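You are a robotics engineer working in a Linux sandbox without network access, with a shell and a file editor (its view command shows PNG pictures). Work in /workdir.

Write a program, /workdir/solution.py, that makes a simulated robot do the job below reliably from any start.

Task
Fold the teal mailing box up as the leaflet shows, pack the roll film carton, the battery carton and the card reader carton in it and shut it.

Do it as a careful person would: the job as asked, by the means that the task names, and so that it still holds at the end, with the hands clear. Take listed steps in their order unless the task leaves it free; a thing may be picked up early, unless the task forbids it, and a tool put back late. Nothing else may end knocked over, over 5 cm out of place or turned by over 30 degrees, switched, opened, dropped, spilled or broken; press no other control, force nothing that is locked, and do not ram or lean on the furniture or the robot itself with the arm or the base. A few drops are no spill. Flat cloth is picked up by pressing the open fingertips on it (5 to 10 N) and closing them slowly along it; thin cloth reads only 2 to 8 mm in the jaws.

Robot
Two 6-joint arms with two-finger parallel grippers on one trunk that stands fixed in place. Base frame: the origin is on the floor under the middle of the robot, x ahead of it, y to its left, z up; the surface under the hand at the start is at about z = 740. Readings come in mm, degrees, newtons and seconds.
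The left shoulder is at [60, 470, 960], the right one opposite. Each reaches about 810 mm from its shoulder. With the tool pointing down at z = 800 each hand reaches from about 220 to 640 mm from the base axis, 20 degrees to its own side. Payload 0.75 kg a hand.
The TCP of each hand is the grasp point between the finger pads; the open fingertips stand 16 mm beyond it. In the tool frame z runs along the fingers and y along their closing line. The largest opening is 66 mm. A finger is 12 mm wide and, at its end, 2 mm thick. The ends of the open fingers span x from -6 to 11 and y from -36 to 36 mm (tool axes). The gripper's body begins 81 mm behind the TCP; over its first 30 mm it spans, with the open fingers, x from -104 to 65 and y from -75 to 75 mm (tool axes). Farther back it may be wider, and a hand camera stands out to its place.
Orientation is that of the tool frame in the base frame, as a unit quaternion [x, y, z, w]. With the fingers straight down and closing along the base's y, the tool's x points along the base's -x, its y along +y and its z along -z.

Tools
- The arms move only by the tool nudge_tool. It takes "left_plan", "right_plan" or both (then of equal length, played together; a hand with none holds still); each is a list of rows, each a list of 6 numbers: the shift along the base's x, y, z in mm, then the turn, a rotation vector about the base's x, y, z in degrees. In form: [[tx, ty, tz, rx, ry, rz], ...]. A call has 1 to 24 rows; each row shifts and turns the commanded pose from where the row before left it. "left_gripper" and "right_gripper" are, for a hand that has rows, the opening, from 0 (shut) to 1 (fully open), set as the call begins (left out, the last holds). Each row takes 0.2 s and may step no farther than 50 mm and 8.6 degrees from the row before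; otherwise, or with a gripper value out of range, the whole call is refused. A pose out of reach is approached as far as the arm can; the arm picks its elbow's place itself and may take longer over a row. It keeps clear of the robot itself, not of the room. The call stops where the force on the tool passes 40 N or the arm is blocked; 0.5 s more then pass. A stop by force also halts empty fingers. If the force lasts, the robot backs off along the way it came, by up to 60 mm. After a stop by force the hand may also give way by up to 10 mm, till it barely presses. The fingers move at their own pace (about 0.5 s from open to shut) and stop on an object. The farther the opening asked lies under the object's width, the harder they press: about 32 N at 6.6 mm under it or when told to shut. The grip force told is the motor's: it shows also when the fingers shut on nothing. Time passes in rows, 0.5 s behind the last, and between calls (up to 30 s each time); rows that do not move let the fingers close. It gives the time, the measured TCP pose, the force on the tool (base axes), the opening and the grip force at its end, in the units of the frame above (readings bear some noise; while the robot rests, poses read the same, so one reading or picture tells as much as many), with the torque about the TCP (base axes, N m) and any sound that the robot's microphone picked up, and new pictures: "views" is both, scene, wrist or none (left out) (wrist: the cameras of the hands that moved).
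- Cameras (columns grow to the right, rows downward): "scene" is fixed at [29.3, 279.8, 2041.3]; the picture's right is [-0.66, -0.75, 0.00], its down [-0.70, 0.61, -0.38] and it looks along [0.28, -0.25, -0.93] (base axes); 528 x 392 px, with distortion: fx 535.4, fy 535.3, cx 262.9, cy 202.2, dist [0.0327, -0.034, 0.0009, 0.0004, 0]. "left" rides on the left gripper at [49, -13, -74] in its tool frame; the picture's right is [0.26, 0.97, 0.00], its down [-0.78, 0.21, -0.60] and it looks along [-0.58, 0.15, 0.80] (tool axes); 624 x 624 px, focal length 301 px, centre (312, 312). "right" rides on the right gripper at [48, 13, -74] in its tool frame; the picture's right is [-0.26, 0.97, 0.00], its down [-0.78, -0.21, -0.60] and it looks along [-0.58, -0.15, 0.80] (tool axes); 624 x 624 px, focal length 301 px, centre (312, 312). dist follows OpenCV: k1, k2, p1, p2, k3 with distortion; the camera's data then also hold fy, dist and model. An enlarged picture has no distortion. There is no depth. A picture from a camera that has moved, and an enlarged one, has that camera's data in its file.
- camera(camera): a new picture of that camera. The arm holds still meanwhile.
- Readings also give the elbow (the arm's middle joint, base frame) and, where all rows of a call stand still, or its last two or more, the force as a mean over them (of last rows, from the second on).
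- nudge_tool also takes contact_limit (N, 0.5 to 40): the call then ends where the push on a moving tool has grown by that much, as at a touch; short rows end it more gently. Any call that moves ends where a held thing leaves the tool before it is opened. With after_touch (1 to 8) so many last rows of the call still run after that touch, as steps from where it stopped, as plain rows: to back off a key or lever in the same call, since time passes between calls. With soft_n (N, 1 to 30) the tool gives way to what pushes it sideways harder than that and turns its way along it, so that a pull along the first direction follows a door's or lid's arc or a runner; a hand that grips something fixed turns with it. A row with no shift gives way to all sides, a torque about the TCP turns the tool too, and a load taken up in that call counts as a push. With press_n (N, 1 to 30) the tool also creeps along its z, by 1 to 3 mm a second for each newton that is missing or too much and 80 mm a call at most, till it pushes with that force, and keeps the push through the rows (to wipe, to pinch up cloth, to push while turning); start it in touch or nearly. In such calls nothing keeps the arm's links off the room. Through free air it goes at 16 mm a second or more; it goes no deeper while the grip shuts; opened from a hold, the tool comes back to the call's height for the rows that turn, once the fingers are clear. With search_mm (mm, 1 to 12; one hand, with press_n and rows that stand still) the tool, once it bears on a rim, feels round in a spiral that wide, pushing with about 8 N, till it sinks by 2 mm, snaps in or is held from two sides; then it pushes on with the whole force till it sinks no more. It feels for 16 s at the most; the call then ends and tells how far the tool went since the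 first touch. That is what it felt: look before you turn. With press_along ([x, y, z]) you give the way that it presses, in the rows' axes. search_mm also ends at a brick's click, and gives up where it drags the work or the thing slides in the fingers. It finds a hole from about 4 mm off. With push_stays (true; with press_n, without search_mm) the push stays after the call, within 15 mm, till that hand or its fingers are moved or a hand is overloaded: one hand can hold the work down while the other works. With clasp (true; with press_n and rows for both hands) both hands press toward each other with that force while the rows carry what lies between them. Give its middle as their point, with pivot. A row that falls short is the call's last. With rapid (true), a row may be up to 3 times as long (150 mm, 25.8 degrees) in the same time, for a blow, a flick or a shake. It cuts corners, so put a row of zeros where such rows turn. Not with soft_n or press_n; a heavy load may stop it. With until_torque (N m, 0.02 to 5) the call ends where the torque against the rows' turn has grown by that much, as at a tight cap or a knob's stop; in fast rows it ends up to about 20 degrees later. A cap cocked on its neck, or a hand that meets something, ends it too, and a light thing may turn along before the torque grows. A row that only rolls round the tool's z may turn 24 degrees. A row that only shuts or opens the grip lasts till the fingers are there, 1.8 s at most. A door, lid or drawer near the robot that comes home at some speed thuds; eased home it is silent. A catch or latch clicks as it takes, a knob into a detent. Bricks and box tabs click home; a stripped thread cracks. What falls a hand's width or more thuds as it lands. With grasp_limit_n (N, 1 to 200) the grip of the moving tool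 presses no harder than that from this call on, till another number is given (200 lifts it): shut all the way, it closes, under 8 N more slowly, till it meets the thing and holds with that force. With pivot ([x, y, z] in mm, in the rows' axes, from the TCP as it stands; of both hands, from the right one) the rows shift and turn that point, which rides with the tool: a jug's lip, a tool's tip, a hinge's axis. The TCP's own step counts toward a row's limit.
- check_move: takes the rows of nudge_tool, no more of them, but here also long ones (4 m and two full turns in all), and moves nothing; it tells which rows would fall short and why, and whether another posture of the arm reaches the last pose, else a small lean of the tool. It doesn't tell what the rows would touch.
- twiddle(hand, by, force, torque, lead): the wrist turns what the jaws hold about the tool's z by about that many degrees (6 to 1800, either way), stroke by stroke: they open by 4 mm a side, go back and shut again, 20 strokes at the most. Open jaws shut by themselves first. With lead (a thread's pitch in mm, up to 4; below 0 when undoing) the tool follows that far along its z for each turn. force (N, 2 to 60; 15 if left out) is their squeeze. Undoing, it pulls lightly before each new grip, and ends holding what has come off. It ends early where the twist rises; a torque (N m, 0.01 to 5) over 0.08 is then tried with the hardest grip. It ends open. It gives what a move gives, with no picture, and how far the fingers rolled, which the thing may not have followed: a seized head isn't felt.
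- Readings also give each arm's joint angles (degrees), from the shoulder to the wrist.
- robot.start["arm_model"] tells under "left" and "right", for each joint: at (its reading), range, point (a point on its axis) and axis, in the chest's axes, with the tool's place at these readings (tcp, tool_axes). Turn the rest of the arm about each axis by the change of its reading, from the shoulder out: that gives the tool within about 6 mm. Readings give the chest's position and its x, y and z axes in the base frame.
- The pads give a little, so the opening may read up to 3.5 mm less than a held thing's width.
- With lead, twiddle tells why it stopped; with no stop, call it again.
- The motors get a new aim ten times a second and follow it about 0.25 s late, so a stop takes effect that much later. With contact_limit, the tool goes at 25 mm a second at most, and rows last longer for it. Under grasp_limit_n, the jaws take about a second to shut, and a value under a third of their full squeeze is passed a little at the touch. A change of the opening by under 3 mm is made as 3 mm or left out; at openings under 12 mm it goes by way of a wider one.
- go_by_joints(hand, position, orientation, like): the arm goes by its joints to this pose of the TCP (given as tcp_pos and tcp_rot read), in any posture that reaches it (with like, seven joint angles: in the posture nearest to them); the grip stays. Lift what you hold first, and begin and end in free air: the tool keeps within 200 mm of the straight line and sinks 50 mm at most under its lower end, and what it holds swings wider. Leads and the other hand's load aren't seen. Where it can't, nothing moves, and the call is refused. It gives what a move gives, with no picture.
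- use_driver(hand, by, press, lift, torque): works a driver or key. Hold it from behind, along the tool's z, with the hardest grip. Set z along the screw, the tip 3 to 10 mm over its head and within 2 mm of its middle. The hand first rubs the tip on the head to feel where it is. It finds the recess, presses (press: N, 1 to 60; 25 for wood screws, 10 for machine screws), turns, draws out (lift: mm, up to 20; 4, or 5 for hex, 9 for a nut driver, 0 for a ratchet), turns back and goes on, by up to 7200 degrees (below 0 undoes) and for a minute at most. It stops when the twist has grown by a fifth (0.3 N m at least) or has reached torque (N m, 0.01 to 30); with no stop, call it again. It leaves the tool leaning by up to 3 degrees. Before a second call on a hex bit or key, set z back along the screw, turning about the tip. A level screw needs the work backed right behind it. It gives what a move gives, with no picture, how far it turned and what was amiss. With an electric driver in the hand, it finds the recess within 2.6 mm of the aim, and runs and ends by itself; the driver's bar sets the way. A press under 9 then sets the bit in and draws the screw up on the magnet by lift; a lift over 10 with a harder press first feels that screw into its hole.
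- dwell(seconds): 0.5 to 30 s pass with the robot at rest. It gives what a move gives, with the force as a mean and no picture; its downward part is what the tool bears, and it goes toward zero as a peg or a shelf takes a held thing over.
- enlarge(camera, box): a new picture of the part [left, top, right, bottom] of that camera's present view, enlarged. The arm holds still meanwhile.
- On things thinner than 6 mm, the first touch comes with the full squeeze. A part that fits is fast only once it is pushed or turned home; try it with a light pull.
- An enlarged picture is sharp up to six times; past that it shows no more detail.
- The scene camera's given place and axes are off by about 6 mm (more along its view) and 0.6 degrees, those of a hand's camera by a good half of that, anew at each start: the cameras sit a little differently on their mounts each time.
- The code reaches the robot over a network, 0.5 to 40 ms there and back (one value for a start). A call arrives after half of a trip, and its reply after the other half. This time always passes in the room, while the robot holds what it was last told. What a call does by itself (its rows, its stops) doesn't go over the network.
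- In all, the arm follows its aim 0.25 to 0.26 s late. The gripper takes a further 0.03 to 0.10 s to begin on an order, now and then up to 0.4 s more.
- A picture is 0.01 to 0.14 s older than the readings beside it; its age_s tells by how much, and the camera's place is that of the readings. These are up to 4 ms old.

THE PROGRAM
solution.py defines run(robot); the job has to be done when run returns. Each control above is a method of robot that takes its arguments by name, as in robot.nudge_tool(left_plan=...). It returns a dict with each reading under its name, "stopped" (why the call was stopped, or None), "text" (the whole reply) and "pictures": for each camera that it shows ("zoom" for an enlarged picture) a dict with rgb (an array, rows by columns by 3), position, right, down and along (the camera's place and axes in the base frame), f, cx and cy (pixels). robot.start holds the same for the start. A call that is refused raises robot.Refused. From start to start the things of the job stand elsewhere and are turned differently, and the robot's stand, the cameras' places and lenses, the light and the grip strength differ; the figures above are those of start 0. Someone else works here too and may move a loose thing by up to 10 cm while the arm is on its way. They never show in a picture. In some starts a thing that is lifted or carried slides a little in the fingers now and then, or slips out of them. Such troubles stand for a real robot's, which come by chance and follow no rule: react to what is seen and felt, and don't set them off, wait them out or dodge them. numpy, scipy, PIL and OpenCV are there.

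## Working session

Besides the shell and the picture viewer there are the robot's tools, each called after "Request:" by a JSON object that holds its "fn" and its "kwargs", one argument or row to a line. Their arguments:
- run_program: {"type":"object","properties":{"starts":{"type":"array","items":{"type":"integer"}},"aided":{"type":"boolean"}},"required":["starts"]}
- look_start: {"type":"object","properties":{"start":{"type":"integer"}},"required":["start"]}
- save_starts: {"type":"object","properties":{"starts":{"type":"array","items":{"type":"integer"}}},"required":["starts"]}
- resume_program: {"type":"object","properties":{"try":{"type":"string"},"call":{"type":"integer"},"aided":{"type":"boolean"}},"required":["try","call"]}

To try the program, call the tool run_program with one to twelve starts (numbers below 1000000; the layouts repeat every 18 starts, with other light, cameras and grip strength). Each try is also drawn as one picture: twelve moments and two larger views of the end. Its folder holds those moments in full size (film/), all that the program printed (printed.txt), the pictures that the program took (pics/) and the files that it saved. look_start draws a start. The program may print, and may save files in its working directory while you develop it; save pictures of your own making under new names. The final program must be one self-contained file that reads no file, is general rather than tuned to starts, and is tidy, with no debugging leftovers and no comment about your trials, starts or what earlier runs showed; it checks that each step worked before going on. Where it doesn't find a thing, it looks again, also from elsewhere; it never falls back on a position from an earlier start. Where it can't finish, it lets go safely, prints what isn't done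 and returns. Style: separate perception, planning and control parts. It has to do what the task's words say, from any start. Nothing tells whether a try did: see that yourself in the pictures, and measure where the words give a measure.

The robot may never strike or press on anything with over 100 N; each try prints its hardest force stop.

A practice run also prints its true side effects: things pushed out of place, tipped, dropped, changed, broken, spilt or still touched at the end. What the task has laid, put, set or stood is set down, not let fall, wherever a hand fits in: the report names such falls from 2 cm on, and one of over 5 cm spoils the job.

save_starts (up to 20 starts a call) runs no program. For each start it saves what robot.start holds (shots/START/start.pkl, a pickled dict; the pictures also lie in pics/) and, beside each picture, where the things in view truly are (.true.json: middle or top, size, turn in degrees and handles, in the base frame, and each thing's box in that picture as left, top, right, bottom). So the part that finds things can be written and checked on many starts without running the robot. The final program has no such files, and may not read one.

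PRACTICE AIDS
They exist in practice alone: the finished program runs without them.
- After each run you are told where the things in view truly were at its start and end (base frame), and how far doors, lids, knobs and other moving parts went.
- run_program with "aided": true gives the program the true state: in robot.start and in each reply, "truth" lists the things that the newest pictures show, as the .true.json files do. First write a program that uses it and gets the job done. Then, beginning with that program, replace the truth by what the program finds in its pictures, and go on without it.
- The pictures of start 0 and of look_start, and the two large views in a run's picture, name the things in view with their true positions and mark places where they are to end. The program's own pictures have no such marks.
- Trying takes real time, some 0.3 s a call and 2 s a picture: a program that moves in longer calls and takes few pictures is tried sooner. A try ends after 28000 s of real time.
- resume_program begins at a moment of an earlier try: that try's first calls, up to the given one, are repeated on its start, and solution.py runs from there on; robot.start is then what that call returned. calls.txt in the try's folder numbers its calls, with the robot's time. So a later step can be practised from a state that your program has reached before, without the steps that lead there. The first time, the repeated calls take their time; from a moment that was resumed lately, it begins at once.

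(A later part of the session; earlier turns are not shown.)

```bash
cd /workdir && sed -n 312,484p dev/h_plan.py
```

```text
            over, on = (placed((*spot, z), axes, lowest_tip(axes)) for z in (CARD + 12, CARD))
            yield Stroke(0, 1.5 * rank + lean / 20, (), press=[Mark(over), Mark(on, speed=40), Mark(on, -force * EZ)])


def next_stage(box, station):
    """Where to slide the box next on its way to a station. A blank that has to turn far does so about its middle,
    where there is room for that, and by no more than the fingertips can follow at one go."""
    left = yaw_of(inverse(box) @ station)
    if abs(left) < 50:
        return station
    yaw = yaw_of(box) + left / np.ceil(abs(left) / 42)
    return flat_pose(378, 175, yaw, box[2, 3]) @ pose((0, -58, 0))


def stages_between(box, goal):
    shift = inverse(box) @ goal
    steps = int((np.linalg.norm(shift[:2, 3]) + 2.5 * abs(yaw_of(shift))) / 15) + 1
    return [blend(box, goal, s) for s in np.linspace(0, 1, steps + 1)]


def drags(arm, stages, room, force=9):
    """Strokes, in the base frame, that press a fingertip on the card and slide it through these poses."""
    box = stages[0]
    own = -arm.kin.sign * stages[len(stages) // 2][1, :2]
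    spots = [np.clip((0, 40) + radius * own, (-65, -100), (65, 225)) for radius in (85, 135, 45, 5)]
    for margin, stroke, _ in rated(arm, holds(arm, box, spots, force), box, room):
        last = stroke.runs["press"][-1]
        way = [(stage @ last.tool)[:3, 3] for stage in stages]
        pull = 0.8 * force * unit(way[-1] - way[0] + 1e-6)
        yield Stroke(0, stroke.cost + (ENOUGH - margin) / 2, moves=PANELS, press=stroke.marks(box),
                     slide=[Mark(stage @ last.tool, last.push + pull) for stage in stages])


def tows(arm, stages, angles):
    """Strokes, in the base frame, that pinch a standing wall and slide the box through these poses."""
    locked = is_locked(angles)
    walls = ["front"] if locked else [name for name in ("sideL", "sideR") if angles[name] > 45]
    for name, along, lean, tilt, flip in product(walls, (0, -30, 30), (0, 14, -14, 28, -28), (0, 6), (1, -1)):
        wall = crease_frame({}, name) @ pose(rotation=turn(EX * (90 if locked else angles[name])))
        axes = turn(EX * -tilt) @ turn(EZ * lean) @ facing(-EY, flip * EX)
        over, on = (wall @ placed((along, height, 3.5 * locked), axes) for height in (74, 37))
        yield Stroke(36, abs(along) / 30 + abs(lean) / 14 + tilt / 3 + 5 * (arm.kin.sign * stages[0][1, 1] < 0),
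                     moves=PANELS,
                     grip=[Mark(stages[0] @ over), Mark(stages[0] @ on)] + [Mark(stages[0] @ on, opening=0)] * 5,
                     slide=[Mark(stage @ on, speed=100) for stage in stages],
                     ease=[Mark(stages[-1] @ on, opening=36)] * 2 + [Mark(stages[-1] @ over, opening=36)])


def normal_at(frame, angle):
    return frame[:3, :3] @ (0, -sind(angle), cosd(angle))


def radial_at(frame, angle):
    return frame[:3, :3] @ (0, cosd(angle), sind(angle))


WIDTHS = dict(sideL=53.3, sideR=53.3, inner=52.1, wingL=45.0, wingR=45.0, flap=44.5)


def across_crease(name):
    """Ways to set the open jaws across a crease: the cost, the place along it, the tool's axes in the crease's
    frame, the side of the tool whose finger is the outer one, and the lean along the crease."""
    places = dict(wingL=(207, 195), wingR=(-207, -195), inner=(0, -15, 15)).get(name, (0, -25, 25, -45, 45))
    for (rank, along), lean, side in product(enumerate(places), (0, 12, -12, 25, -25), (1, -1)):
        yield 1.5 * rank + abs(lean) / 16, along, turn(EY * lean) @ np.diag([-side, side, -1.0]), side, lean


def levers(name, press=21):
    """Strokes that lift a panel's edge off the table. One fingertip slides over the table till it shoves the edge,
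    and the other then presses on the card just inside the crease. The jaws pinch and the hand rocks over, the
    fingertip's lower corner leading. All along it pushes toward the crease, so that the squeeze bears on the edge."""
    frame, inset, shove = crease_frame({}, name), 5 if name == "inner" else 8, 5
    span = int(WIDTHS[name] + inset)
    for (cost, along, axes, side, lean), highest in product(across_crease(name), (46, 41)):
        def rocked(rock, span, back=0.0, height=0.0, down=0.0, inward=0.0, **more):
            turned = frame[:3, :3] @ turn(EX * rock) @ turn(EZ * -5 * np.sign(lean)) @ axes
            pivot = apply(frame, (along, -inset - shove - back, CARD / 2 + height))
            return Mark(placed(pivot, turned, lowest_tip(turned, span, -side)), -down * EZ - inward * frame[:3, 1], **more)

        lifts = [rocked(highest * share, span - 4, 2 * share, 0, press, 7, speed=30)
                 for share in (0, 0.1, 0.1, 0.25, 0.4, 0.6, 0.8, 1)]
        yield Stroke(span, cost + (46 - highest) / 2,
                     shove=[rocked(-5, span, -13, 15), rocked(-5, span, -13, 2, 2, speed=40), rocked(-5, span, 0, 2, 2, 4, speed=25)],
                     press=[rocked(-2.5, span, 0, 0, press, 4)],
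                     pinch=[rocked(-2.5, span - 2, 0, 0, press, 5, speed=10, opening=0)] * 2,
                     start=lifts[:2], lift=lifts[2:] + [rocked(highest - 5, span - 5, 1, 0, 4, speed=30)],
                     back=[rocked(highest - 10, span + 4, 0, 5, opening=span + 4)] * 2
                     + [rocked(15, span + 4, -4, 14, opening=span + 4)])


def folds(angles, name, deepest, opening=64):
    """Strokes in which the outer finger's inner face gets behind a panel's raised edge, takes it all the way and
    lets it come back."""
    frame, first = crease_frame(angles, name), 12 if angles[name] < 45 else angles[name] - 10
    for cost, along, axes, side, _ in across_crease(name):
        axes = frame[:3, :3] @ turn(EX * -11) @ axes

        def behind(angle, beyond=0.0, depth=9.0):
            slant = min(angle + 17, 90)
            radius = WIDTHS[name] + beyond - depth * sind(slant)
            point = on_arc(frame, angle, radius, along, -CARD / 2 - depth * cosd(slant))
            return placed(point, axes, lowest_tip(axes, opening, side))

        yield Stroke(opening, cost,
                     fold=[Mark(behind(first, 9 * (first < 30)), speed=80), Mark(behind(first + 1), speed=60)]
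                     + [Mark(behind(a), 5 * normal_at(frame, a) - 3 * radial_at(frame, a), 80)
                        for a in np.linspace(first + 9, deepest, max(int(deepest - first) // 12, 2))]
                     + [Mark(behind(deepest), -18 * EZ)] * 2 * (deepest > 160),
                     ease=[Mark(behind(a)) for a in np.arange(deepest - 18, 0.59 * deepest - 35, -18)])


FRONT = ("front", "top", "inner")


def on_inner_wall(front, top, inner, radius, along=0.0):
    """A point on the outer face of the inner wall with the three creases at these angles, and the way into that face."""
    m = panel_poses(dict(front=front, top=top, inner=inner))["inner"]
    return apply(m, (along, PANELS["inner"][1][1] - radius, 0)), m[:3, 2]


def front_lifts(angles, highest=64):
    """Strokes that take the inner wall by its faces and raise the front wall with it."""
    first, top, inner = (angles[name] for name in FRONT)
    rests = 0.59 * (highest - 16)
    for along, lean, flip in product((0, 25, -25), (0, 12, -12, 24, -24), (1, -1)):
        def at(front, bend=0.0, radius=27, **more):
            point, into = on_inner_wall(front, top, inner + bend, radius, along)
            tilt = np.clip(90 - front - top - inner - bend, -8, 26)
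            axes = turn(EX * tilt) @ turn(EY * lean) @ facing(-EZ, flip * EX)
            return Mark(placed(point + into * CARD / 2, axes), speed=80, **more)

        bends = np.interp(np.linspace(0, 1, 7), (0, 0.3, 1), (0, 8, 40 - top - inner))
        yield Stroke(36, abs(along) / 25 + abs(lean) / 12, moves=FRONT,
                     grip=[at(first, radius=70), at(first)] + [at(first, opening=0)] * 3,
                     lift=[at(front, bend) for front, bend in zip(np.linspace(first, highest, 7), bends)] + [at(rests + 3)],
                     ease=[at(rests + 3, opening=36)] * 2 + [at(rests + 3, radius=70, opening=36)])


def inner_creasings(angles):
    """Strokes that crease the inner wall alone. The flank of the shut fingers bears on its raised end and swings
    it up while pushing hard toward the front wall, which keeps the strip between the two flat."""
    hinge = vec(0, PANELS["top"][1][1], CARD / 2)
    resting = on_inner_wall(*(angles[name] for name in FRONT), WIDTHS["inner"])[0]
    for lean, flip, last_tilt in product((0, 12, -12, 24, -24), (1, -1), (15, 8, 0)):
        def at(end, force=NO_PUSH, tilt=0.0):
            axes = turn(EX * -tilt) @ turn(EY * lean) @ facing(-EZ, flip * EX)
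            return Mark(touching(axes, end, EY, 14), force, 50)

        def bearing_on(top, inner, force):
            end, into = on_inner_wall(0, top, inner, WIDTHS["inner"])
            return at(end, force * unit(hinge - end) + min(6, top / 3) * into, last_tilt * inner / 90)

        start = np.maximum(resting, (0, -np.inf, 19))
        yield Stroke(0, abs(lean) / 24 + (15 - last_tilt) / 4,
                     press=[at(start - 12 * EY), at(start), at(start, 8 * unit(hinge - start)), bearing_on(12, 8, 16)],
                     fold=[bearing_on(15, inner, force) for inner, force in
                           ((12, 25), (22, 25), (35, 22), (48, 18), (60, 15), (72, 13), (84, 12))],
                     ease=[at(on_inner_wall(0, 15, 84, WIDTHS["inner"])[0], tilt=last_tilt), at(on_inner_wall(0, 5, 30, 62)[0] + 12 * EZ)])


def rolls(angles, along):
    """Strokes in which one finger stands the front wall up and tips the inner wall over the ears (`tip`), and later
    rolls it down while the other finger comes down outside the front wall, till the two pinch the walls together.
    The tipping ends with a step back: a front wall that leans in would be in the way of the side walls. Once a side
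    wall is upright, the front wall is pushed against it (`square`) and the inner wall is laid level (`level`)."""
    low, end = (on_inner_wall(*(angles[name] for name in FRONT), radius)[0] for radius in (22, 55))
    first, radius = np.degrees(np.arctan2(low[2], -71.5 - low[1])), np.hypot(low[2], 71.5 + low[1])
    for lean, tilt in product((0, 12, -12, 24, -24), (15, 24)):
        def at(y, z, push=(0, 0), opening=64, slant=1.0):
            axes = turn(EX * (4 + (tilt - 4) * slant)) @ turn(EY * lean * slant) @ np.diag([-1.0, 1, -1])
            return Mark(placed((along, y, z), axes, lowest_tip(axes, max(opening, 9))), (0, *push), 70, opening)

        def inside(y, z, opening, push=(0, 0)):
```

```bash
cd /workdir && cat dev/k_job.py
```

```text
WORDS = dict(sideL="left side wall", sideR="right side wall", earFL="left front ear", earFR="right front ear",
             earBL="left back ear", earBR="right back ear", wingL="left wing", wingR="right wing", flap="lid flap")


class Job:
    """The steps of the job, and their order. A step is tried once for each of the detours, with the box that far
    (x, y, yaw) from its usual place."""

    DETOURS = ((0, 0, 0), (0, 0, 0), (6, -10, -4), (-5, 8, 4), (0, 0, 0), (0, -15, 0))

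    def __init__(self, robot):
        self.rig, self.world = Rig(robot), World()
        self.hands = Hands(self.rig, self.world)
        self.eyes = Eyes(self.rig, self.hands, self.world)
        self.arms = self.rig.arms
        self.tries, self.levered, self.passed, self.lifted, self.shunned = Counter(), Counter(), set(), set(), []

    def steps(self):
        """Each step: its name, by how much (degrees or mm) it isn't done, where the box has to lie for it
        (x, y, yaw), what does it, and the creases or the carton that this works on."""
        a = self.world.angles

        def fold(name, least, station, action, verb="folding"):
            return f"{verb} the {WORDS[name]}", least - a[name], station, action, (name,)

        def from_flat(name, least, station):
            flat = name not in self.lifted and a[name] < min(least - 10, 55)
            yield f"lifting the {WORDS[name]}", np.inf if flat else 0, station, self.lift_edge, (name,)
            yield fold(name, least, station, self.fold_up)

        if not is_locked(a):
            far, near, front = (395, 155, 7), (315, 172, 0), (320, 110, -10)
            yield from from_flat("sideR", 50, (308, 155, 7))
            yield from from_flat("sideL", 50, far)
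            for side, station in (("L", far), ("R", near)):
                yield fold("earF" + side, 64, station, self.fold_ear)
                yield fold("earB" + side, 60, station, self.fold_ear)
                yield fold("side" + side, 65, station, self.stand_side, "standing")
            end = on_inner_wall(*(a[name] for name in FRONT), WIDTHS["inner"])[0]
            yield "lifting the inner wall", 14 - end[2], near, self.lift_edge, FRONT[::-1]
            yield "creasing the inner wall", 40 - a["top"] - a["inner"], front, self.crease_inner, FRONT
            yield "raising the front wall", 18 - a["front"], front, self.raise_front, FRONT
            yield "locking the inner wall", np.inf, front, self.roll_front, FRONT
        station = 330, 43, 0
        if a["back"] < 12:
            yield from from_flat("wingR", 87, (335, 50, 10))
            yield from from_flat("wingL", 87, (345, 60, -20))
            yield from from_flat("flap", 45, station)
            yield fold("earBR", 87, station, self.fold_ear, "squaring")
            yield fold("earBL", 87, station, self.fold_ear, "squaring")
        yield "raising the back wall", 18 - a["back"], station, self.raise_lid, ("back", "lid")
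        for name in CARTONS:
            yield f"packing the {name} carton", 0 if name in self.world.packed else np.inf, station, self.pack, (name,)
        yield "shutting the lid", 0 if is_shut(a) else np.inf, station, self.shut, COVER
        yield "pressing the front wall home", 1, station, self.press_home, ()

    def open_steps(self):
        """The steps that aren't done. One that has been tried may fall a little short, and one that has been left
        behind is taken up again only if it has come far undone."""
        return [step for step in self.steps() if step[1] > (15 if step[0] in self.passed else 3 * min(self.tries[step[0]], 3))]

    def work(self):
        self.eyes.survey()
        while steps := self.open_steps():
            what, _, station, action, things = steps[0]
            self.passed.update(takewhile(lambda name: name != what, (step[0] for step in self.steps())))
            self.passed.discard(what)
            if self.tries[what] >= len(self.DETOURS):
                return
            if not is_tucked(self.world.angles):
                station = np.add(station, self.DETOURS[self.tries[what]])
                self.bring(flat_pose(*station, self.world.box[2, 3]), self.tries[what] > 0)
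            self.tries[what] += 1
            self.attempt(what, action, *things)

    def attempt(self, what, action, *things):
        """Does one thing, frees the hands if it goes wrong, and looks what has come of it."""
        went_through = True
        try:
            action(*things)
        except (Trouble, self.rig.robot.Refused) as trouble:
            print(f"While {what}: {trouble}")
            went_through = False
            self.hands.let_go(*HANDS)
        self.eyes.look(*(thing for thing in things if isinstance(thing, str) and thing in CREASES))
        return went_through

    def bring(self, station, exactly):
        """Slides the box to where a step needs it, in shorter goes if that fails."""
        world, share = self.world, 1.0
        for _ in range(10):
            shift = inverse(world.box) @ station
            if max(np.linalg.norm(shift[:2, 3]) / 12, abs(yaw_of(shift)) / 6) < (0.6 if exactly else 1) or share < 0.2:
                return
            goal = blend(world.box, next_stage(world.box, station), share)
            slid = self.attempt("sliding the box", self.tow if is_locked(world.angles) else self.drag, goal)
            share = 1.0 if slid else share / 2

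    def hold(self, hand, stroke, first=True):
        self.hands.reach(hand, stroke)
        if first:
            self.eyes.confirm()
        self.hands.perform(hand, stroke)
        self.hands.press_harder(hand)

    def drag(self, goal):
        """Slides the card over the table under the fingertips of both hands, if both can get at it."""
        world, hands, stages = self.world, self.hands, stages_between(self.world.box, goal)
        room = world.room()
        worth, *strokes = best_pair(*(rated(arm, drags(arm, stages, room), np.eye(4), room) for arm in self.arms.values()))
        if worth == -np.inf:
            return self.tow(goal)
        strokes = dict(zip(HANDS, strokes))
        for hand, stroke in strokes.items():
            hands.reach(hand, stroke.seen_from(inverse(world.box)))
        self.eyes.confirm()
        for run in ("press", "slide"):
            self.rig.play({hand: self.arms[hand].line(stroke.marks(np.eye(4), run)) for hand, stroke in strokes.items()},
                          rest=1)
        world.box = goal
        hands.settle(*HANDS, within=3.0)
        hands.rise(*HANDS)

    def tow(self, goal):
        """Slides the box over the table by one of its walls."""
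        world, hands, stages = self.world, self.hands, stages_between(self.world.box, goal)
        hand, stroke = hands.team(
            lambda arm: (stroke.seen_from(inverse(world.box)) for stroke in tows(arm, stages, world.angles)))
        hands.reach(hand, stroke)
        self.eyes.confirm()
        hands.perform(hand, stroke, "grip", grasp_limit_n=14)
        hands.perform(hand, stroke, "slide", rest=1)
        hands.perform(hand, stroke, "ease", grasp_limit_n=200)
        world.box = goal

    def held_down(self, strokes, spots):
        """Lets one hand press the card on the table at one of the spots and brings the other to the start of one
        of its strokes. Gives that hand and stroke."""
        hand, stroke, holding = self.hands.team(strokes, self.hands.holding(spots))
        self.hold(other(hand), holding)
        self.hands.reach(hand, stroke)
        return hand, stroke

    def fold_over(self, hand, stroke, **resting):
        """Presses a crease, lets it spring back and lifts both hands off."""
        self.world.creased.update(resting)
        self.hands.perform(hand, stroke, "fold", rest=1)
        self.hands.perform(hand, stroke, "ease")
        self.world.expect(**resting)
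        self.hands.rise(*HANDS)

    def lift_edge(self, name, *others):
        hands = self.hands
        hand, stroke = hands.team(lambda arm: levers(name))
        hands.reach(hand, stroke)
        self.eyes.confirm()
        self.world.creased.update((name, *others))
        hands.perform(hand, stroke, "shove", rest=1)
        self.world.box = pose(hands.lag(hand) * (1, 1, 0)) @ self.world.box
        hands.perform(hand, stroke, "press")
        hands.perform(hand, stroke, "pinch", "start", grasp_limit_n=9)
        hands.perform(hand, stroke, "lift", grasp_limit_n=(13, 16, 11)[self.levered[name] % 3])
        self.levered[name] += 1
        slipped = self.arms[hand].opening < 2
        hands.perform(hand, stroke, "back", grasp_limit_n=200)
        if slipped:
            raise Trouble("the edge has slipped out of the fingers")
        self.lifted.add(name)
        self.world.expect(**{name: 18.0})
        hands.rise(hand)

    def fold_up(self, name):
        if name[:4] == "side":
            deepest, rests, spots = 150, 68, [(0, -45), (30 if name == "sideL" else -30, 45), (0, 45)]
        else:
            deepest, rests, spots = *((108, 52) if name == "flap" else (172, 92)), [(0, 40), (0, 20), (0, 0)]
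        hand, stroke = self.held_down(lambda arm: folds(self.world.angles, name, deepest), spots)
        self.lifted.discard(name)
        self.fold_over(hand, stroke, **{name: rests})

    def fold_ear(self, name):
        world, end = self.world, -1 if name[3] == "F" else 1
        spots = [(0, -end * 45), (0, -end * 100), (0, end * 100), (0, end * 150)]
        if is_locked(world.angles):
            spots = list(product((0, -35, 35), (0, -20)))
        hand, stroke = self.held_down(lambda arm: ear_pushes(arm, world.box, world.angles, name), spots)
        self.fold_over(hand, stroke, **{name: 92.0 if is_locked(world.angles) else 72.0})

    def stand_side(self, name):
        world = self.world
        hand, stroke = self.held_down(lambda arm: side_pushes(arm, world.box, world.angles, name),
                                      [(0, 100), (0, -100), (0, 160), (0, -150)])
        self.fold_over(hand, stroke, **{name: 68.0})

    def crease_inner(self, *_):
        hand, stroke = self.held_down(lambda arm: inner_creasings(self.world.angles), [(0, 20), (0, 35), (0, 100)])
        self.hands.perform(hand, stroke, "press")
        self.fold_over(hand, stroke, front=3.0, top=10.0, inner=42.0)

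    def raise_front(self, *_):
        hand, stroke = self.held_down(lambda arm: front_lifts(self.world.angles), [(0, -10), (0, 5), (0, 20), (0, 35)])
        self.hands.perform(hand, stroke)
        self.world.expect(front=27.0)
        self.hands.rise(*HANDS, by=30)

    def roll_front(self, *_):
        """One hand stands the front wall up and tips the inner wall over. The other presses the side walls upright,
        so that their ears get under it. Then the wall is rolled down and pinched."""
        world, hands, spots = self.world, self.hands, [(0, 30), (-15, 40), (0, 50)]
        hand, stroke, holding, *presses = hands.team(
            lambda arm: rolls(world.angles, 46), hands.holding(spots),
            *(lambda arm, name=name: ear_presses(world.angles, name) for name in ("earBL", "earBR")))
        helper = other(hand)
        self.hold(helper, holding)
        hands.reach(hand, stroke)
        hands.perform(hand, stroke, "tip", rest=1)
        if hands.lag(hand)[2] < -2:
            raise Trouble("the finger has slid over the inner wall")
        world.expect(front=85.0, top=8.0, inner=75.0, earFL=105.0, earFR=105.0)
        try:
            self.trap_ears(hand, stroke, presses)
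            holdings = holds(self.arms[helper], world.box, spots + [(0, 100)])
            self.hold(helper, hands.beside(helper, holdings, stroke, "roll", "pinch"), first=False)
            self.roll_down(hand, stroke)
            hands.rise(helper, by=30)
            self.seat_tabs(hand)
        except Trouble:
            self.unroll(hand, stroke)
            raise
        hands.rise(helper, by=30)
        hands.perform(hand, stroke, "ease")
        world.expect(**LOCKED)
        hands.rise(*HANDS)

    def trap_ears(self, hand, stroke, presses):
        """The other hand stands each side wall upright by its back ear, which takes its front ear under the inner
        wall."""
        hands, helper = self.hands, other(hand)
        hands.rise(helper, by=30)
        for press, side, run in zip(presses, "LR", ("square", "level")):
            hands.reach(helper, press)
            hands.perform(helper, press, "grip", "press")
            hands.perform(hand, stroke, run, rest=1)
            hands.freeze(hand, -5 * EZ)
            hands.perform(helper, press, "ease")
            self.world.expect(**{"side" + side: 80.0, "earF" + side: 90.0})
            hands.rise(helper, by=30)

    def roll_down(self, hand, stroke):
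        for mark in stroke.marks(self.world.box, "roll"):
            self.hands.move(hand, mark, openings={hand: mark.opening}, rest=1)
        if self.hands.lag(hand)[2] > 29:
            raise Trouble("an ear is in the inner wall's way")
        self.hands.perform(hand, stroke, "pinch")
        self.world.expect(front=90.0, top=50.0, inner=115.0, sideL=88.0, sideR=88.0)

    def unroll(self, hand, stroke):
        """Lets the inner wall spring open again. The other hand stays if it holds the card down."""
        hands, helper = self.hands, other(hand)
        if hands.height(helper) > 12:
            hands.let_go(helper)
        else:
            hands.lean_on(helper, -19 * EZ)
            hands.press_harder(helper)
        hands.perform(hand, stroke, *["undo"] * (hands.height(hand) < 45), "back", grasp_limit_n=200)
        self.world.expect(front=53.0, top=6.0, inner=54.0, sideL=71.0, sideR=71.0, earFL=76.0, earFR=76.0)

    def seat_tabs(self, hand):
        """With the double wall lightly pinched by one hand, both press it down till its tabs are in their slots."""
        hands, helper = self.hands, other(hand)
        press = hands.beside(helper, strip_presses())
        hands.lean_on(hand, -4 * EZ, rest=4, openings={hand: 0}, grasp_limit_n=14)
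        self.hold(helper, press, first=False)
        hands.press_harder(helper, reading=34)
        for force, squeeze in ((8, 10), (16, 10), (25, 10), (15, 7)):
            hands.lean_on(hand, -force * EZ, rest=3, openings={hand: 0}, grasp_limit_n=squeeze)
        hands.lean_on(hand, NO_PUSH, openings={hand: 20}, grasp_limit_n=200)

    def raise_lid(self, *creases):
        hand, stroke = self.held_down(lambda arm: lid_lifts(self.world.angles), [(0, 20), (0, 0)])
        self.world.creased.update(creases)
        self.hands.perform(hand, stroke)
        self.world.expect(back=26.0)
        self.hands.rise(*HANDS, by=30)

    def plan_carry(self, carton):
        """The hand, its grip and the carton's place in the box, all in the base frame."""
        world, room = self.world, self.world.room()
        places = packing_places(carton, world.packed.values())
        for place, hand in product(islice(places, 6), HANDS[::-1]):
            worth, *carry = best_carry(self.arms[hand], carton, world.box @ place, room)
            if worth > -np.inf:
                return hand, *carry
        raise Trouble("no hand can take the carton to the box")

    def hover_over(self, name):
        """Finds a carton and brings a hand close over it. Gives the carton and how it is to be carried."""
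        fallen, table = self.tries[f"packing the {name} carton"] > 1, self.world.box[2, 3]
        carton = self.eyes.find(name, fallen, self.shunned)
        for _ in range(4):
            hand, grip, goal = self.plan_carry(carton)
            self.hands.travel(hand, pose(HOVER * EZ) @ carton.place @ grip, carton.size[1] + 24)
            for height in (HOVER, 42):
                self.hands.move(hand, Mark(pose(height * EZ) @ carton.place @ grip, speed=60), rest=1)
                seen = self.eyes.find_below(hand, carton, [table + BOARD] + [table + CARD] * fallen)
                if seen is None:
                    self.shunned = self.shunned[-1:] + [carton.place[:2, 3]]
                    raise Trouble("the carton isn't where it was seen")
                shift = inverse(carton.place) @ seen.place
                carton = seen.seen_from(turn_about(seen.place[:3, 3], EZ * 180 * round(yaw_of(shift) / 180)))
                if np.linalg.norm(shift[:2, 3]) > height / 7 or abs(wrap(yaw_of(shift), 180)) > 10:
                    break
            else:
                return carton, hand, grip, goal
        raise Trouble("the carton doesn't stay in one place")

    def pick(self, hand, carton, grip):
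        """Feels for what the carton lies on, grips the carton and lifts it. Gives the tool's pose in its frame."""
        hands, arm, table = self.hands, self.arms[hand], self.world.box[2, 3]

        def lowest():
            return apply(arm.tool, finger_points(round(arm.opening)))[:, 2].min()

        def lower(level, speed):
            tool = carton.place @ grip
            tool[2, 3] += level - apply(tool, finger_points(round(arm.opening)))[:, 2].min()
            hands.move(hand, Mark(tool, speed=speed), rest=1)

        hands.move(hand, Mark(pose(38 * EZ) @ carton.place @ grip))
        for level, speed, highest in ((table + BOARD + 4, 80, 16), (table - 2, 40, 12)):
            lower(level, speed)
            if lowest() > table + BOARD + highest:
                raise Trouble("a finger has landed on something")
        support = lowest()
        lower(support + 3, 60)
        self.rig.play({}, {hand: 0}, rest=4, grasp_limit_n=18)
        if abs(arm.opening - carton.size[1]) > 6:
            raise Trouble("the carton isn't in the fingers")
        held = inverse(pose((support - carton.place[2, 3]) * EZ) @ carton.place) @ arm.tool
        held[1, 3] = grip[1, 3]
        hands.move(hand, Mark(pose(25 * EZ) @ arm.aimed_tool, speed=80), carrying=True)
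        return held

    def put(self, hand, carton, held, place):
        """Carries the carton to a place, sets it down there and lets go."""
        hands, arm = self.hands, self.arms[hand]
        above = pose(HOVER * EZ) @ place @ held
        self.rig.play({hand: route(arm, above, round(arm.opening), self.world.room(), None, lowest=95)}, carrying=True)
        held = self.eyes.find_in_hand(hand, carton, held)
        if arm.opening < carton.size[1] - 8:
            raise Trouble("the carton has slipped out")
        hands.move(hand, Mark(pose(15 * EZ) @ place @ held, speed=100), Mark(pose(5 * EZ) @ place @ held, speed=40),
                   rest=1, carrying=True)
        hands.settle(hand, within=1.5, carrying=True)
        hands.move(hand, Mark(place @ held, arm.push - 2 * EZ, 30), rest=1, carrying=True)
        self.rig.play({}, {hand: carton.size[1] + 9}, rest=2, grasp_limit_n=200)
        hands.move(hand, Mark(pose(25 * EZ) @ place @ held, speed=80), Mark(above, speed=100))

    def pack(self, name):
        world = self.world
        carton, hand, grip, goal = self.hover_over(name)
        if not (self.tries[f"packing the {name} carton"] > 2 and is_packed(carton.seen_from(inverse(world.box)))):
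            held = self.pick(hand, carton, grip)
            try:
                self.put(hand, carton, held, goal)
            except Trouble:
                if self.arms[hand].opening > carton.size[1] - 8 and self.arms[hand].pinching:
                    self.put(hand, carton, held, carton.place)
                raise
            carton = self.eyes.find_below(hand, Carton(name, goal, carton.size, 1.0), [goal[2, 3]], 0.3)
        if carton is None or not is_packed(carton.seen_from(inverse(world.box))):
            raise Trouble("the carton doesn't lie where it was to go")
        world.packed[name] = carton.seen_from(inverse(world.box))
        self.shunned = []

    def shut(self, *creases):
        world, hands = self.world, self.hands
        world.creased.update(creases)
        if is_tucked(world.angles):
            hand, stroke = hands.team(lambda arm: lid_presses(world.angles))
            hands.reach(hand, stroke)
            self.eyes.confirm()
            hands.perform(hand, stroke, "press", rest=1)
            hands.sink(hand)
            hands.perform(hand, stroke, "ease")
        else:
            self.tuck()
        world.expect(**SHUT)
        hands.rise(*HANDS, by=40)
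        hands.withdraw()
        self.rig.call("dwell", seconds=5)

    def tuck(self):
        """One hand tips the lid over. The other takes it from there, tucks the flap in and lays the lid level."""
        world, hands = self.world, self.hands
        helper, push, stroke = hands.team(lambda arm: lid_pushes(world.angles), lambda arm: flap_pushes(world.angles))
        hand = other(helper)
        hands.reach(hand, stroke)
        self.eyes.confirm()
        hands.perform(hand, stroke, "press")
        hands.reach(helper, push)
        hands.perform(helper, push, "lift", "fold")
        hands.perform(hand, stroke, "take", rest=1)
        hands.perform(helper, push, "prop", "brace")
        for run in ("fold", "tuck", "shut"):
            hands.perform(hand, stroke, run, rest=1)
        caught = hands.height(hand) > 73
        if not caught:
            hands.sink(hand)
        hands.perform(hand, stroke, "ease")
        hands.perform(helper, push, "ease")
        if caught:
            world.expect(back=47.0, lid=39.0, flap=60.0)
            raise Trouble("the flap has caught on the front wall")

    def press_home(self):
        """Presses once more on the double front wall, which rises a little in its slots as time goes by."""
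        hands = self.hands
        hand, stroke = hands.team(lambda arm: strip_presses((-20, 20), -66))
        self.hold(hand, stroke)
        hands.press_harder(hand, reading=34)
        hands.lean_on(hand, self.arms[hand].push @ self.world.box[:3, :3], rest=6)
        hands.rise(hand)


def run(robot):
    job = Job(robot)
    try:
        job.work()
    except (Trouble, robot.Refused) as trouble:
        print("Stopped:", trouble)
        with suppress(Trouble, robot.Refused):
            job.hands.let_go(*HANDS)
            job.hands.withdraw()
    left = [step[0] for step in job.open_steps()]
    print("Not done: " + ", ".join(left) if left else "The box is folded, packed and shut.")
```

```bash
cd /workdir && cat dev/i_hands.py dev/g_rig.py
```

```text
class World:
    """What is known of the box: its pose, its creases' angles, which of them have been bent, and the cartons in it
    (in its frame). `far` tells how far ahead the table is known to be free."""

    def __init__(self):
        self.box, self.far = flat_pose(0, 0, 0, TABLE_Z), Room.FAR
        self.angles, self.creased, self.packed = dict.fromkeys(CREASES, 0.0), set(), {}

    def expect(self, **angles):
        self.angles.update(angles)
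        self.creased.update(angles)

    def corners(self, margin=0.0):
        points = np.concatenate([apply(self.box @ m, np.c_[PANELS[name][3], np.zeros(len(PANELS[name][3]))])
                                 for name, m in panel_poses(self.angles).items()])
        return np.concatenate([points + margin * vec(x, y, 0) for x in (-1, 1) for y in (-1, 1)])

    def room(self):
        return Room(self.box, self.angles, self.far, [carton.seen_from(self.box) for carton in self.packed.values()])


def other(hand):
    return HANDS[1 - HANDS.index(hand)]


class Hands:
    """Chooses strokes for the two hands and moves the hands along them."""

    def __init__(self, rig, world):
        self.rig, self.world, self.arms = rig, world, rig.arms
        eye = vec(*rig.robot.start["pictures"]["scene"]["position"])
        self.parked = {hand: parking(arm, eye) for hand, arm in self.arms.items()}

    def team(self, work, *helps):
        """The working hand, its stroke, and the other hand's stroke for each of its jobs. Each argument gives
        the strokes that an arm has to choose from."""
        best, box, room = (-np.inf,), self.world.box, self.world.room()
        for hand, arm in self.arms.items():
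            helper = self.arms[other(hand)]
            choices = rated(arm, work(arm), box, room)
            if choices:
                worth, *strokes = best_team(choices, *(rated(helper, job(helper), box, room) for job in helps))
                best = max(best, (worth, hand, *strokes), key=lambda choice: choice[0])
        if best[0] == -np.inf:
            raise Trouble("the hands find no way to share the work")
        return best[1:]

    def beside(self, hand, strokes, busy=Stroke(0), *runs):
        """The best of these strokes for one hand while the other stays where it is or goes on with its stroke."""
        partner, box = self.arms[other(hand)], self.world.box
        tools = [partner.tool] + [mark.tool for mark in busy.marks(box, *runs)]
        staying = ENOUGH, Stroke(0), swept(tools, round(partner.opening))
        stroke = best_pair([staying], rated(self.arms[hand], strokes, box, self.world.room()))[2]
        if stroke is None:
            raise Trouble(f"there is no room for the {hand} hand")
        return stroke

    def height(self, hand):
        """How high the fingertips are over the table."""
        return float(apply(self.arms[hand].tool, (3, 0, 16))[2] - self.world.box[2, 3])

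    def lag(self, hand):
        """How far the hand is from where it is aimed."""
        return (self.arms[hand].tool - self.arms[hand].aimed_tool)[:3, 3]

    def holding(self, spots):
        return lambda arm: holds(arm, self.world.box, spots)

    def travel(self, hand, tool, opening):
        arm = self.arms[hand]
        if arm.adrift:
            self.rig.jump(hand, arm.aim)
        self.rig.play({hand: route(arm, tool, opening, self.world.room(), self.arms[other(hand)])}, {hand: opening})

    def reach(self, hand, stroke):
        """Brings a hand through free air to where a stroke begins."""
        self.travel(hand, stroke.marks(self.world.box)[0].tool, stroke.opening)

    def move(self, hand, *marks, **options):
        self.rig.play({hand: self.arms[hand].line(marks)}, **options)

    def perform(self, hand, stroke, *runs, **options):
        for opening, marks in groupby(stroke.marks(self.world.box, *runs), lambda mark: mark.opening):
            self.move(hand, *marks, openings=None if opening is None else {hand: opening}, **options)

    def lean_on(self, hand, force, rest=2, **options):
        """The hand stays where it is aimed and pushes with this force, given in the box's frame."""
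        self.move(hand, Mark(self.arms[hand].aimed_tool, self.world.box[:3, :3] @ force), rest=rest, **options)

    def freeze(self, hand, force):
        """The hand stays where it has got to and pushes with this force."""
        self.arms[hand].freeze(force)
        self.rig.play({hand: []})

    def press_harder(self, hand, by=8.0, reading=30.0):
        """Presses down harder, but only till the force reads so much: the robot stops at 40 N."""
        arm = self.arms[hand]
        self.move(hand, Mark(arm.aimed_tool, arm.push - np.clip(reading - arm.force, 0, by) * EZ))

    def settle(self, *hands, within=2.0, **options):
        """Pushes against the joints' friction till the hands are, seen from above, where they are aimed."""
        for _ in range(3):
            lags = {hand: self.lag(hand) * (1, 1, 0) for hand in hands}
            if max(map(np.linalg.norm, lags.values())) < within:
                return
            self.rig.play({hand: [(self.arms[hand].aim, self.arms[hand].push - np.clip(0.7 * lag, -6, 6))]
                           for hand, lag in lags.items()}, rest=1, **options)

    def sink(self, hand):
        """Presses harder, little by little, till the hand is down where it is aimed."""
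        for _ in range(7):
            if self.lag(hand)[2] < 1:
                return
            self.rig.play({hand: [(self.arms[hand].aim, self.arms[hand].push - min(1 + 0.6 * self.lag(hand)[2], 3) * EZ)]}, rest=1)

    def rise(self, *hands, by=50):
        """Stops pushing and lifts the hands; an arm that is stretched far draws in as it rises."""
        paths = {}
        for hand in hands:
            arm = self.arms[hand]
            here = arm.aimed_tool
            here[:2, 3] = arm.tool[:2, 3]
            inward = unit(arm.kin.shoulder - here[:3, 3]) * (1, 1, 0)
            tops = [pose(by * (EZ + share * inward)) @ here for share in (0, 0.3, 0.8)]
            top = next((top for top in tops if arm.kin.margin(arm.kin.solve(top, arm.aim)) > 2), here)
            paths[hand] = arm.line([Mark(here), Mark(top)])
        self.rig.play(paths)

    def let_go(self, *hands):
        """Frees the hands from whatever they pinch or press."""
        openings = {hand: self.arms[hand].opening + 22 for hand in hands if self.arms[hand].pinching}
        if openings:
            self.rig.play({}, openings, rest=2, grasp_limit_n=200)
        self.rise(*hands, by=60)

    def withdraw(self):
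        """Takes both hands away to their own sides."""
        paths = {}
        for hand, arm in self.arms.items():
            if arm.adrift:
                self.rig.jump(hand, arm.aim)
            if np.abs(arm.aim - self.parked[hand]).max() > 3:
                paths[hand] = route(arm, arm.kin.forward(self.parked[hand]), 0, self.world.room(), None, forced=True)
        if paths:
            self.rig.play(paths)
class Trouble(Exception):
    """A step could not be done."""


NO_PUSH = np.zeros(3)


class Mark:
    """A pose that the tool is to pass, the force (N) it is to push with there, the speed (mm/s) of the way
    and, if the fingers are to move, their opening (mm) for the way."""

    def __init__(self, tool, push=NO_PUSH, speed=150.0, opening=None):
        self.tool, self.push, self.speed, self.opening = tool, np.asarray(push, float), speed, opening

    def seen_from(self, frame):
        return Mark(frame @ self.tool, frame[:3, :3] @ self.push, self.speed, self.opening)


class Arm:
    """One arm's state. Its paths list, for each row of 0.2 s, the true joint angles and the tool's push."""

    SAG = vec(0, 0.203, 0.088, 0.705, 0.6, 0)
    REST = vec(0, 0.147, 0.086, 0, 0, 0)
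    FRICTION = vec(0.138, 0.57, 0.076, 0.106, 0.238, 0.168)
    LOAD_FRICTION = vec(0, 0.084, 0.102, 0, 0, 0)
    GIVE = vec(0.25, 0.21, 0.14, 0.8, 0.48, 2.0)

    def __init__(self, hand):
        self.hand = hand
        self.told = Kinematics(hand)
        self.model = ArmModel(hand)
        self.readings = self.sent = self.wanted = self.trail = None
        self.heading, self.strain, self.adrift = np.ones(6), np.zeros(6), True
        self.opening, self.asked_opening, self.force, self.push = 66.0, 66.0, 0.0, NO_PUSH

    def update(self, reply):
        q = np.delete(reply[self.hand + "_joint angles"], 2)
        told = pose(reply[self.hand + "_tcp_pos"], Rotation.from_quat(reply[self.hand + "_tcp_rot"]).as_matrix())
        finer = self.told.solve(told, q)
        self.readings = (finer + q) / 2 if finer is not None and np.abs(finer - q).max() < 0.5 else q
        self.opening, self.force = reply[self.hand + "_opening"], np.linalg.norm(reply[self.hand + "_force"])

    def freeze(self, push):
        """Aims at where the arm is, midway in its joints' friction, which then holds it there."""
        self.wanted, self.heading = self.readings, np.zeros(6)
        self.push, self.strain = push, self.strain_of(self.joints, push)

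    def reset(self):
        """After a stop the robot aims at about where it is."""
        self.freeze(NO_PUSH)
        self.sent, self.adrift = self.command(*self.stance), True

    @property
    def pinching(self):
        return self.opening > self.asked_opening + 1.2

    @property
    def stance(self):
        return self.aim, self.push

    @property
    def kin(self):
        return self.model.kin

    @property
    def joints(self):
        return self.readings + self.model.offset

    @property
    def aim(self):
        return self.wanted + self.model.offset

    @property
    def tool(self):
        return self.kin.forward(self.joints)

    @property
    def aimed_tool(self):
        return self.kin.forward(self.aim)

    def strain_of(self, joints, push):
        return self.GIVE * (push @ self.kin.jacobian(joints)[:3]) / 1000

    def command(self, joints, push):
        """The joint command that brings the soft joints to these angles, against weight and friction,
        while the tool pushes with this force."""
        wanted = joints - self.model.offset
        strain = self.strain_of(joints, push)
        step = wanted + strain - self.wanted - self.strain
        self.heading = np.where(np.abs(step) > 0.004, np.sign(step), self.heading)
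        self.wanted, self.strain, self.push = wanted, strain, push
        load = self.told.weight_torques(wanted)
        drag = self.FRICTION + self.LOAD_FRICTION * np.abs(load)
        return wanted + strain - self.SAG * load - self.REST + self.heading * drag

    def rewind(self, row, shortfall):
        """The last call ended with this row, so many mm short of its aim."""
        before, after = self.trail[row - 1:row + 1]
        length = np.linalg.norm((self.told.forward(after[0]) - self.told.forward(before[0]))[:3, 3])
        share, self.adrift = min(shortfall / max(length, 0.1), 1), True
        self.sent, self.wanted, self.strain, self.push = (b + share * (a - b) for a, b in zip(before, after))

    def rows(self, path):
        rows, self.trail = [], [(self.sent, self.wanted, self.strain, self.push)]
        for joints, push in path:
            command = self.command(joints, push)
            a, b = self.told.forward(self.sent), self.told.forward(command)
            row = np.r_[b[:3, 3] - a[:3, 3], rotvec(b[:3, :3] @ a[:3, :3].T)]
            excess = max(np.linalg.norm(row[:3]) / 49.5, np.linalg.norm(row[3:]) / 8.5)
            if excess > 1:
                row /= excess
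                command = self.told.solve(pose(a[:3, 3] + row[:3], turn(row[3:]) @ a[:3, :3]), command)
            rows.append(row.tolist())
            self.sent = command
            self.trail.append((self.sent, self.wanted, self.strain, self.push))
        return rows

    def line(self, marks, start=None):
        """A path along straight lines through these marks."""
        q, push = start or self.stance
        a, path = self.kin.forward(q), []
        for mark in marks:
            b = mark.tool
            steps = max(np.linalg.norm(b[:3, 3] - a[:3, 3]) / (0.2 * mark.speed), np.linalg.norm(mark.push - push) / 13,
                        np.linalg.norm(rotvec(b[:3, :3] @ a[:3, :3].T)) / min(6.0, 2.0 + 0.04 * mark.speed), 0.5)
            steps = int(np.ceil(steps - 0.05))
            for s in np.arange(1, steps + 1) / steps:
                q = self.kin.solve(blend(a, b, s), q)
                if self.kin.margin(q) < 1:
                    raise Trouble(f"the {self.hand} hand can't reach {b[:3, 3].round()}")
                path.append((q, push + s * (mark.push - push)))
            a, push = b, mark.push
        return path

    def swing(self, goal, start=None):
        """A path that is straight in the joints."""
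        start = self.aim if start is None else start
        poses = [self.kin.forward(start + s * (goal - start)) for s in np.linspace(0, 1, 13)]
        steps = max(max(np.linalg.norm(b[:3, 3] - a[:3, 3]) / 36, np.linalg.norm(rotvec(b @ inverse(a))) / 7)
                    for a, b in zip(poses, poses[1:])) * 12
        steps = int(max(steps, np.abs(goal - start).max() / 10)) + 1
        return [(start + (goal - start) * (i + 1) / steps, NO_PUSH) for i in range(steps)]


class Rig:
    """Talks to the robot."""

    def __init__(self, robot):
        self.robot = robot
        self.arms = {hand: Arm(hand) for hand in HANDS}
        self.note(robot.start)

    def note(self, reply):
        self.reply = reply
        for arm in self.arms.values():
            if arm.hand + "_tcp_pos" in reply:
                arm.update(reply)
        return reply

    def call(self, name, **arguments):
        return self.note(getattr(self.robot, name)(**arguments))

    def jump(self, hand, joints):
        """Goes by the joints, which also makes the commanded pose known."""
        arm = self.arms[hand]
        arm.wanted = arm.readings
        command = arm.command(joints, NO_PUSH)
        goal = arm.told.forward(command)
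        self.call("go_by_joints", hand=hand, position=goal[:3, 3].tolist(),
                  orientation=Rotation.from_matrix(goal[:3, :3]).as_quat().tolist(),
                  like=np.insert(command, 2, 0).tolist())
        arm.sent, arm.adrift = command, False

    def play(self, paths, openings=None, rest=0, carrying=False, **options):
        """Plays the hands' paths together, with the fingers set to these openings (mm) as they begin."""
        openings = openings or {}
        paths = {hand: list(paths.get(hand) or [self.arms[hand].stance]) for hand in {**paths, **openings}}
        length, first = max(map(len, paths.values())) + rest, 0
        while first < length:
            arguments = dict(options)
            for hand, path in paths.items():
                path += [path[-1]] * (length - len(path))
                arguments[hand + "_plan"] = self.arms[hand].rows(path[first:first + 24])
                if hand in openings:
                    self.arms[hand].asked_opening = min(openings[hand], 66.0)
                    arguments[hand + "_gripper"] = self.arms[hand].asked_opening / 66.0
            reply = self.call("nudge_tool", **arguments)
            if reply["stopped"]:
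                for hand, arm in self.arms.items():
                    paths.setdefault(hand, [arm.stance])
                    arm.reset()
                if carrying or "left the tool" not in reply["stopped"]:
                    raise Trouble("a move was cut short: " + reply["stopped"])
                first += int(re.search(r"row (\d+)", reply["stopped"] + " row 1").group(1))
            else:
                first += self.rows_played(paths, reply["text"])

    def rows_played(self, hands, text):
        """A call ends with a row that falls short of its aim, which does no harm if it is by little."""
        found = re.search(r"(left|right) hand out of reach.*?row (\d+).*?short by ([\d.]+) mm and ([\d.]+)", text)
        if not found:
            return 24
        row, shift, angle = int(found[2]), float(found[3]), float(found[4])
        for hand in hands:
            self.arms[hand].rewind(row, shift * (hand == found[1]))
        if shift > 7 or angle > 3:
            raise Trouble(f"a pose was out of the {found[1]} hand's reach")
        return row

    def picture(self, camera):
        return Picture(self.call("camera", camera=camera)["pictures"][camera])

    def close_up(self, camera_pose, points):
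        """The scene camera's enlarged picture of these points."""
        whole = self.robot.start["pictures"]["scene"]
        height, width = whole["rgb"].shape[:2]
        p = apply(inverse(camera_pose), points)
        pixels = p[:, :2] / p[:, 2:] * whole["f"] + (whole["cx"], whole["cy"])
        low = np.clip(pixels.min(0) - 6, 0, (width - 40, height - 40))
        high = np.clip(pixels.max(0) + 6, low + 40, (width, height))
        return Picture(self.call("enlarge", camera="scene", box=[int(v) for v in (*low, *high)])["pictures"]["zoom"])
```

```bash
cd /workdir && cat tmp/xlev.py lev.sh mk.sh; cat dev/z_dev.py; ls runs | tail -20
```

```text
_perform=Hands.perform
def perform(self,hand,stroke,*runs,**o):
    if runs==('lift',) and 'pinch' in stroke.runs:
        for mark in stroke.marks(self.world.box,'lift'):
            self.move(hand,mark,**o); a=self.arms[hand]; T=truth().get('')
            if T:
                m=inverse(flat_pose(*T['centre'][:2],T['yaw'],self.world.box[2,3]))@a.tool
                log('     tips',*[apply(m,(3,s*a.opening/2,16)).round() for s in(-1,1)])
    else: _perform(self,hand,stroke,*runs,**o)
Hands.perform=perform
STOP=lambda job,what: what in("folding the left side wall","folding the right wing")
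#!/bin/bash
d=$(ls -d runs/* | tail -1); sed -E 's/(front|top|inner|ear[FB][LR]|side[LR])=[0-9]+ ?//g' $d/log.txt | grep -v worth | awk '/tips/{print p " |" $0; next}{p=$0}' | sed -E 's/ +/ /g' | cut -c1-150
#!/bin/bash
# usage: mk.sh [extra.py|-] [checkpoint.pkl]   (dev build)
cd /workdir/dev; cat [a-y]_*.py viz.py z_dev.py > ../solution.py
if [ -n "$1" ] && [ "$1" != - ]; then cat "$1" >> ../solution.py; fi
if [ -n "$2" ]; then echo "BLOB='$(base64 -w0 /workdir/runs/$2)'" >> ../solution.py; fi
python3 -m py_compile ../solution.py
import pickle,time,base64,os,traceback,builtins
np.set_printoptions(precision=1,suppress=True,linewidth=220)
LOG=open('log.txt','w'); CALLS=[]; JOB=[None]; BASE=[0]; TRUTH={}; T0=time.time()
def log(*a): builtins.print(*a,file=LOG,flush=True)
def print(*a): builtins.print(*a); log('PRINT',*a)
SHORT={'left side':'sideL','right side':'sideR','left front ear':'earFL','right front ear':'earFR','left back ear':'earBL','right back ear':'earBR','front wall':'front','wall top':'top','inner wall':'inner','back wall':'back','lid':'lid','lid flap':'flap','left lid wing':'wingL','right lid wing':'wingR'}
def truth(): return {t['name'].replace('teal mailing box','').strip():t for t in JOB[0].rig.reply.get('truth',[])}
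def tstr():
    T=truth()
    s=('T '+' '.join('%.0f'%v for v in (*T['']['centre'][:2],T['']['yaw']))+(f"/{T['']['tilt']}" if T['']['tilt'] else '') if '' in T else 'T')
    return s+' '+' '.join(f"{SHORT[n]}={t['now']:.0f}" for n,t in sorted(T.items()) if n in SHORT and abs(t['now'])>1.5)
def ncall(): return len(CALLS)+BASE[0]
def astr(a): return ' '.join(f'{k}={v:.0f}' for k,v in a.items() if abs(v)>2)
def tipstr(h):
    job=JOB[0]; a=job.arms[h]; B=job.world.box; p=apply(inverse(B)@a.tool,(3,0,16)); w=apply(inverse(B)@a.aimed_tool,(3,0,16))
    f=lambda v:' '.join('%.0f'%x for x in v)
    return f"{h[0].upper()}[{f(p)}] e[{f(p-w)}] F[{f(vec(*job.rig.reply[h+'_force'])@B[:3,:3])}] o{a.opening:.1f}"
TAG=['']; NOW=[0]
_call=Rig.call
def call(self,name,**kw):
    r=_call(self,name,**kw); NOW[0]=r.get('t',NOW[0])
    CALLS.append((name,kw,{k:(v if k!='pictures' else {c:{a:(b if a!='rgb' else cv2.imencode('.png',b)[1]) for a,b in p.items()} for c,p in v.items()}) for k,v in r.items()},{h:(a.sent,a.wanted,a.heading,a.model.errors) for h,a in self.arms.items()}))
    if name in('nudge_tool','go_by_joints','dwell') and not os.environ.get('DRY'):
        for l in r['text'].split('\n'):
            if not l.startswith(('stops so far','t:','left_','right_','chest','left joints','right joints')): log(f'  #{ncall()} !!',l[:160])
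        if name=='nudge_tool' and TAG[0] not in('travel','withdraw','survey','rise'): log(f'  #{ncall()}',TAG[0],*[tipstr(h) for h in HANDS if h+'_plan' in kw],tstr())
    return r
Rig.call=call
def tagged(cls,name,label=None):
    f=getattr(cls,name)
    def g(self,*a,**k):
        old=TAG[0]; TAG[0]=label(*a) if label else name
        try: return f(self,*a,**k)
        finally: TAG[0]=old
    setattr(cls,name,g)
for n in('travel','withdraw','rise','lean_on','press_harder','settle','freeze','sink'): tagged(Hands,n)
tagged(Eyes,'survey'); tagged(Hands,'perform',lambda h,s,*r:'+'.join(r or s.runs))
for n in('pick','put','drag','roll_front'): tagged(Job,n)
def after(owner,name,note):
    f=owner[name] if isinstance(owner,dict) else getattr(owner,name)
    def g(*a,**k):
        r=f(*a,**k); note(r,*a); return r
    owner.__setitem__(name,g) if isinstance(owner,dict) else setattr(owner,name,g)
def show(fit,*a):
    c,b,an=fit.state(); os.makedirs('fits',exist_ok=True)
    log(f'  #{ncall()} fit {fit.share():.2f} as {astray(fit.picture,c,b,an):.2f} box',b[:2,3],round(yaw_of(b),1),astr(an),'|',tstr())
    cv2.imwrite(f'fits/{ncall():03d}.jpg',draw_fit(fit)); pickle.dump((a[1:],CALLS[-1][2].get('pictures')),open(f'fits/{ncall():03d}.pkl','wb'))
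def cstr(c,*a):
    if c is None: return log(f'  #{ncall()} carton None')
    t=truth().get(c.name+' carton'); log(f'  #{ncall()} carton',c.name,c.place[:3,3],round(yaw_of(c.place),1),c.size[1],'c%.2f'%c.clearness,'| T',t and (t['centre'],t['yaw'],t.get('tilt')))
G=globals()
after(G,'best_fit',show); after(G,'find_carton',cstr); after(Eyes,'find_in_hand',lambda r,s,h,c,g:log('  in hand',r[:3,3]-g[:3,3],truth().get(c.name+' carton',{}).get('tilt')))
after(G,'best_team',lambda r,*a:log('  worth %.1f'%r[0]) if r[0]>-np.inf else None)
after(G,'calibrate',lambda r,s,b:log('  calib',len(s),r[1][:3,3],round(yaw_of(r[1]),1),tstr()))
after(G,'astray',lambda r,*a:log(f'  #{ncall()} astray %.2f'%r) if r>0.15 else None)
_attempt=Job.attempt
def attempt(self,what,action,*things):
    checkpoint(self,ncall()); log(f"== #{ncall()} t={NOW[0]:.0f} real={time.time()-T0:.0f}",what,self.tries[what],*[(t[:2,3],round(yaw_of(t))) for t in things if not isinstance(t,str)])
    if STOP and STOP(self,what): raise SystemExit
    return _attempt(self,what,action,*things)
Job.attempt=attempt; STOP=None
def checkpoint(job,name):
    os.makedirs('ck',exist_ok=True); w=dict(job.world.__dict__); w['packed']={k:c.__dict__ for k,c in w['packed'].items()}
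    scene=dict(job.rig.robot.start['pictures']['scene']); scene['rgb']=np.zeros(scene['rgb'].shape[:2]+(0,),'u1')
    arms={h:{**{k:v for k,v in a.__dict__.items() if k not in('model','told')},'errors':a.model.errors} for h,a in job.arms.items()}
    pickle.dump(dict(n=ncall(),world=w,arms=arms,scene=scene,cam=job.eyes.scene,tries=dict(job.tries),lifted=job.lifted,passed=job.passed,parked=job.hands.parked),open(f'ck/{name:03d}.pkl','wb'))
def restore(robot,blob):
    st=pickle.loads(base64.b64decode(blob)); BASE[0]=st['n']; robot.start.setdefault('pictures',{})['scene']=st['scene']
    job=Job.__new__(Job); job.rig=Rig.__new__(Rig); job.rig.robot=robot; job.arms=job.rig.arms={h:Arm(h) for h in HANDS}; job.rig.reply=robot.start
    job.world=World(); job.world.__dict__.update(st['world']); job.world.packed={k:Carton(**c) for k,c in job.world.packed.items()}
    job.hands=Hands(job.rig,job.world); job.hands.parked=st['parked']
    job.eyes=Eyes.__new__(Eyes); job.eyes.__dict__.update(rig=job.rig,hands=job.hands,world=job.world,arms=job.arms,scene=st['cam'],doubted=None,survey=lambda:None)
    job.tries=Counter({k:min(v,1) for k,v in st['tries'].items()} if KEEP else {}); job.shunned=[]; job.levered=Counter(); job.lifted=set(st.get('lifted',())); job.passed=set(st.get('passed',()))
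    for h,a in st['arms'].items(): job.arms[h].model=ArmModel(h,a.pop('errors')); job.arms[h].__dict__.update(a)
    return job
KEEP=False
_run=run; _Job=Job
def run(robot):
    job=JOB[0]=restore(robot,BLOB) if 'BLOB' in G else _Job(robot)
    G['Job']=lambda r:job
    try: main(job) if 'main' in G else _run(robot)
    except SystemExit: pass
    except Exception: log(traceback.format_exc()); builtins.print('CRASH')
    finally: pickle.dump(CALLS,open('log.pkl','wb')); log('end real s',round(time.time()-T0),'t',NOW[0],dict(job.tries))
057_start19
057_start21
057_start22
057_start28
057_start30
057_start34
057_start35
058_start18
059_start18
060_start19
061_start19
062_start19
062_start22
062_start28
063_start28
064_start19
065_start19
066_start28
067_start28
068_start19
```

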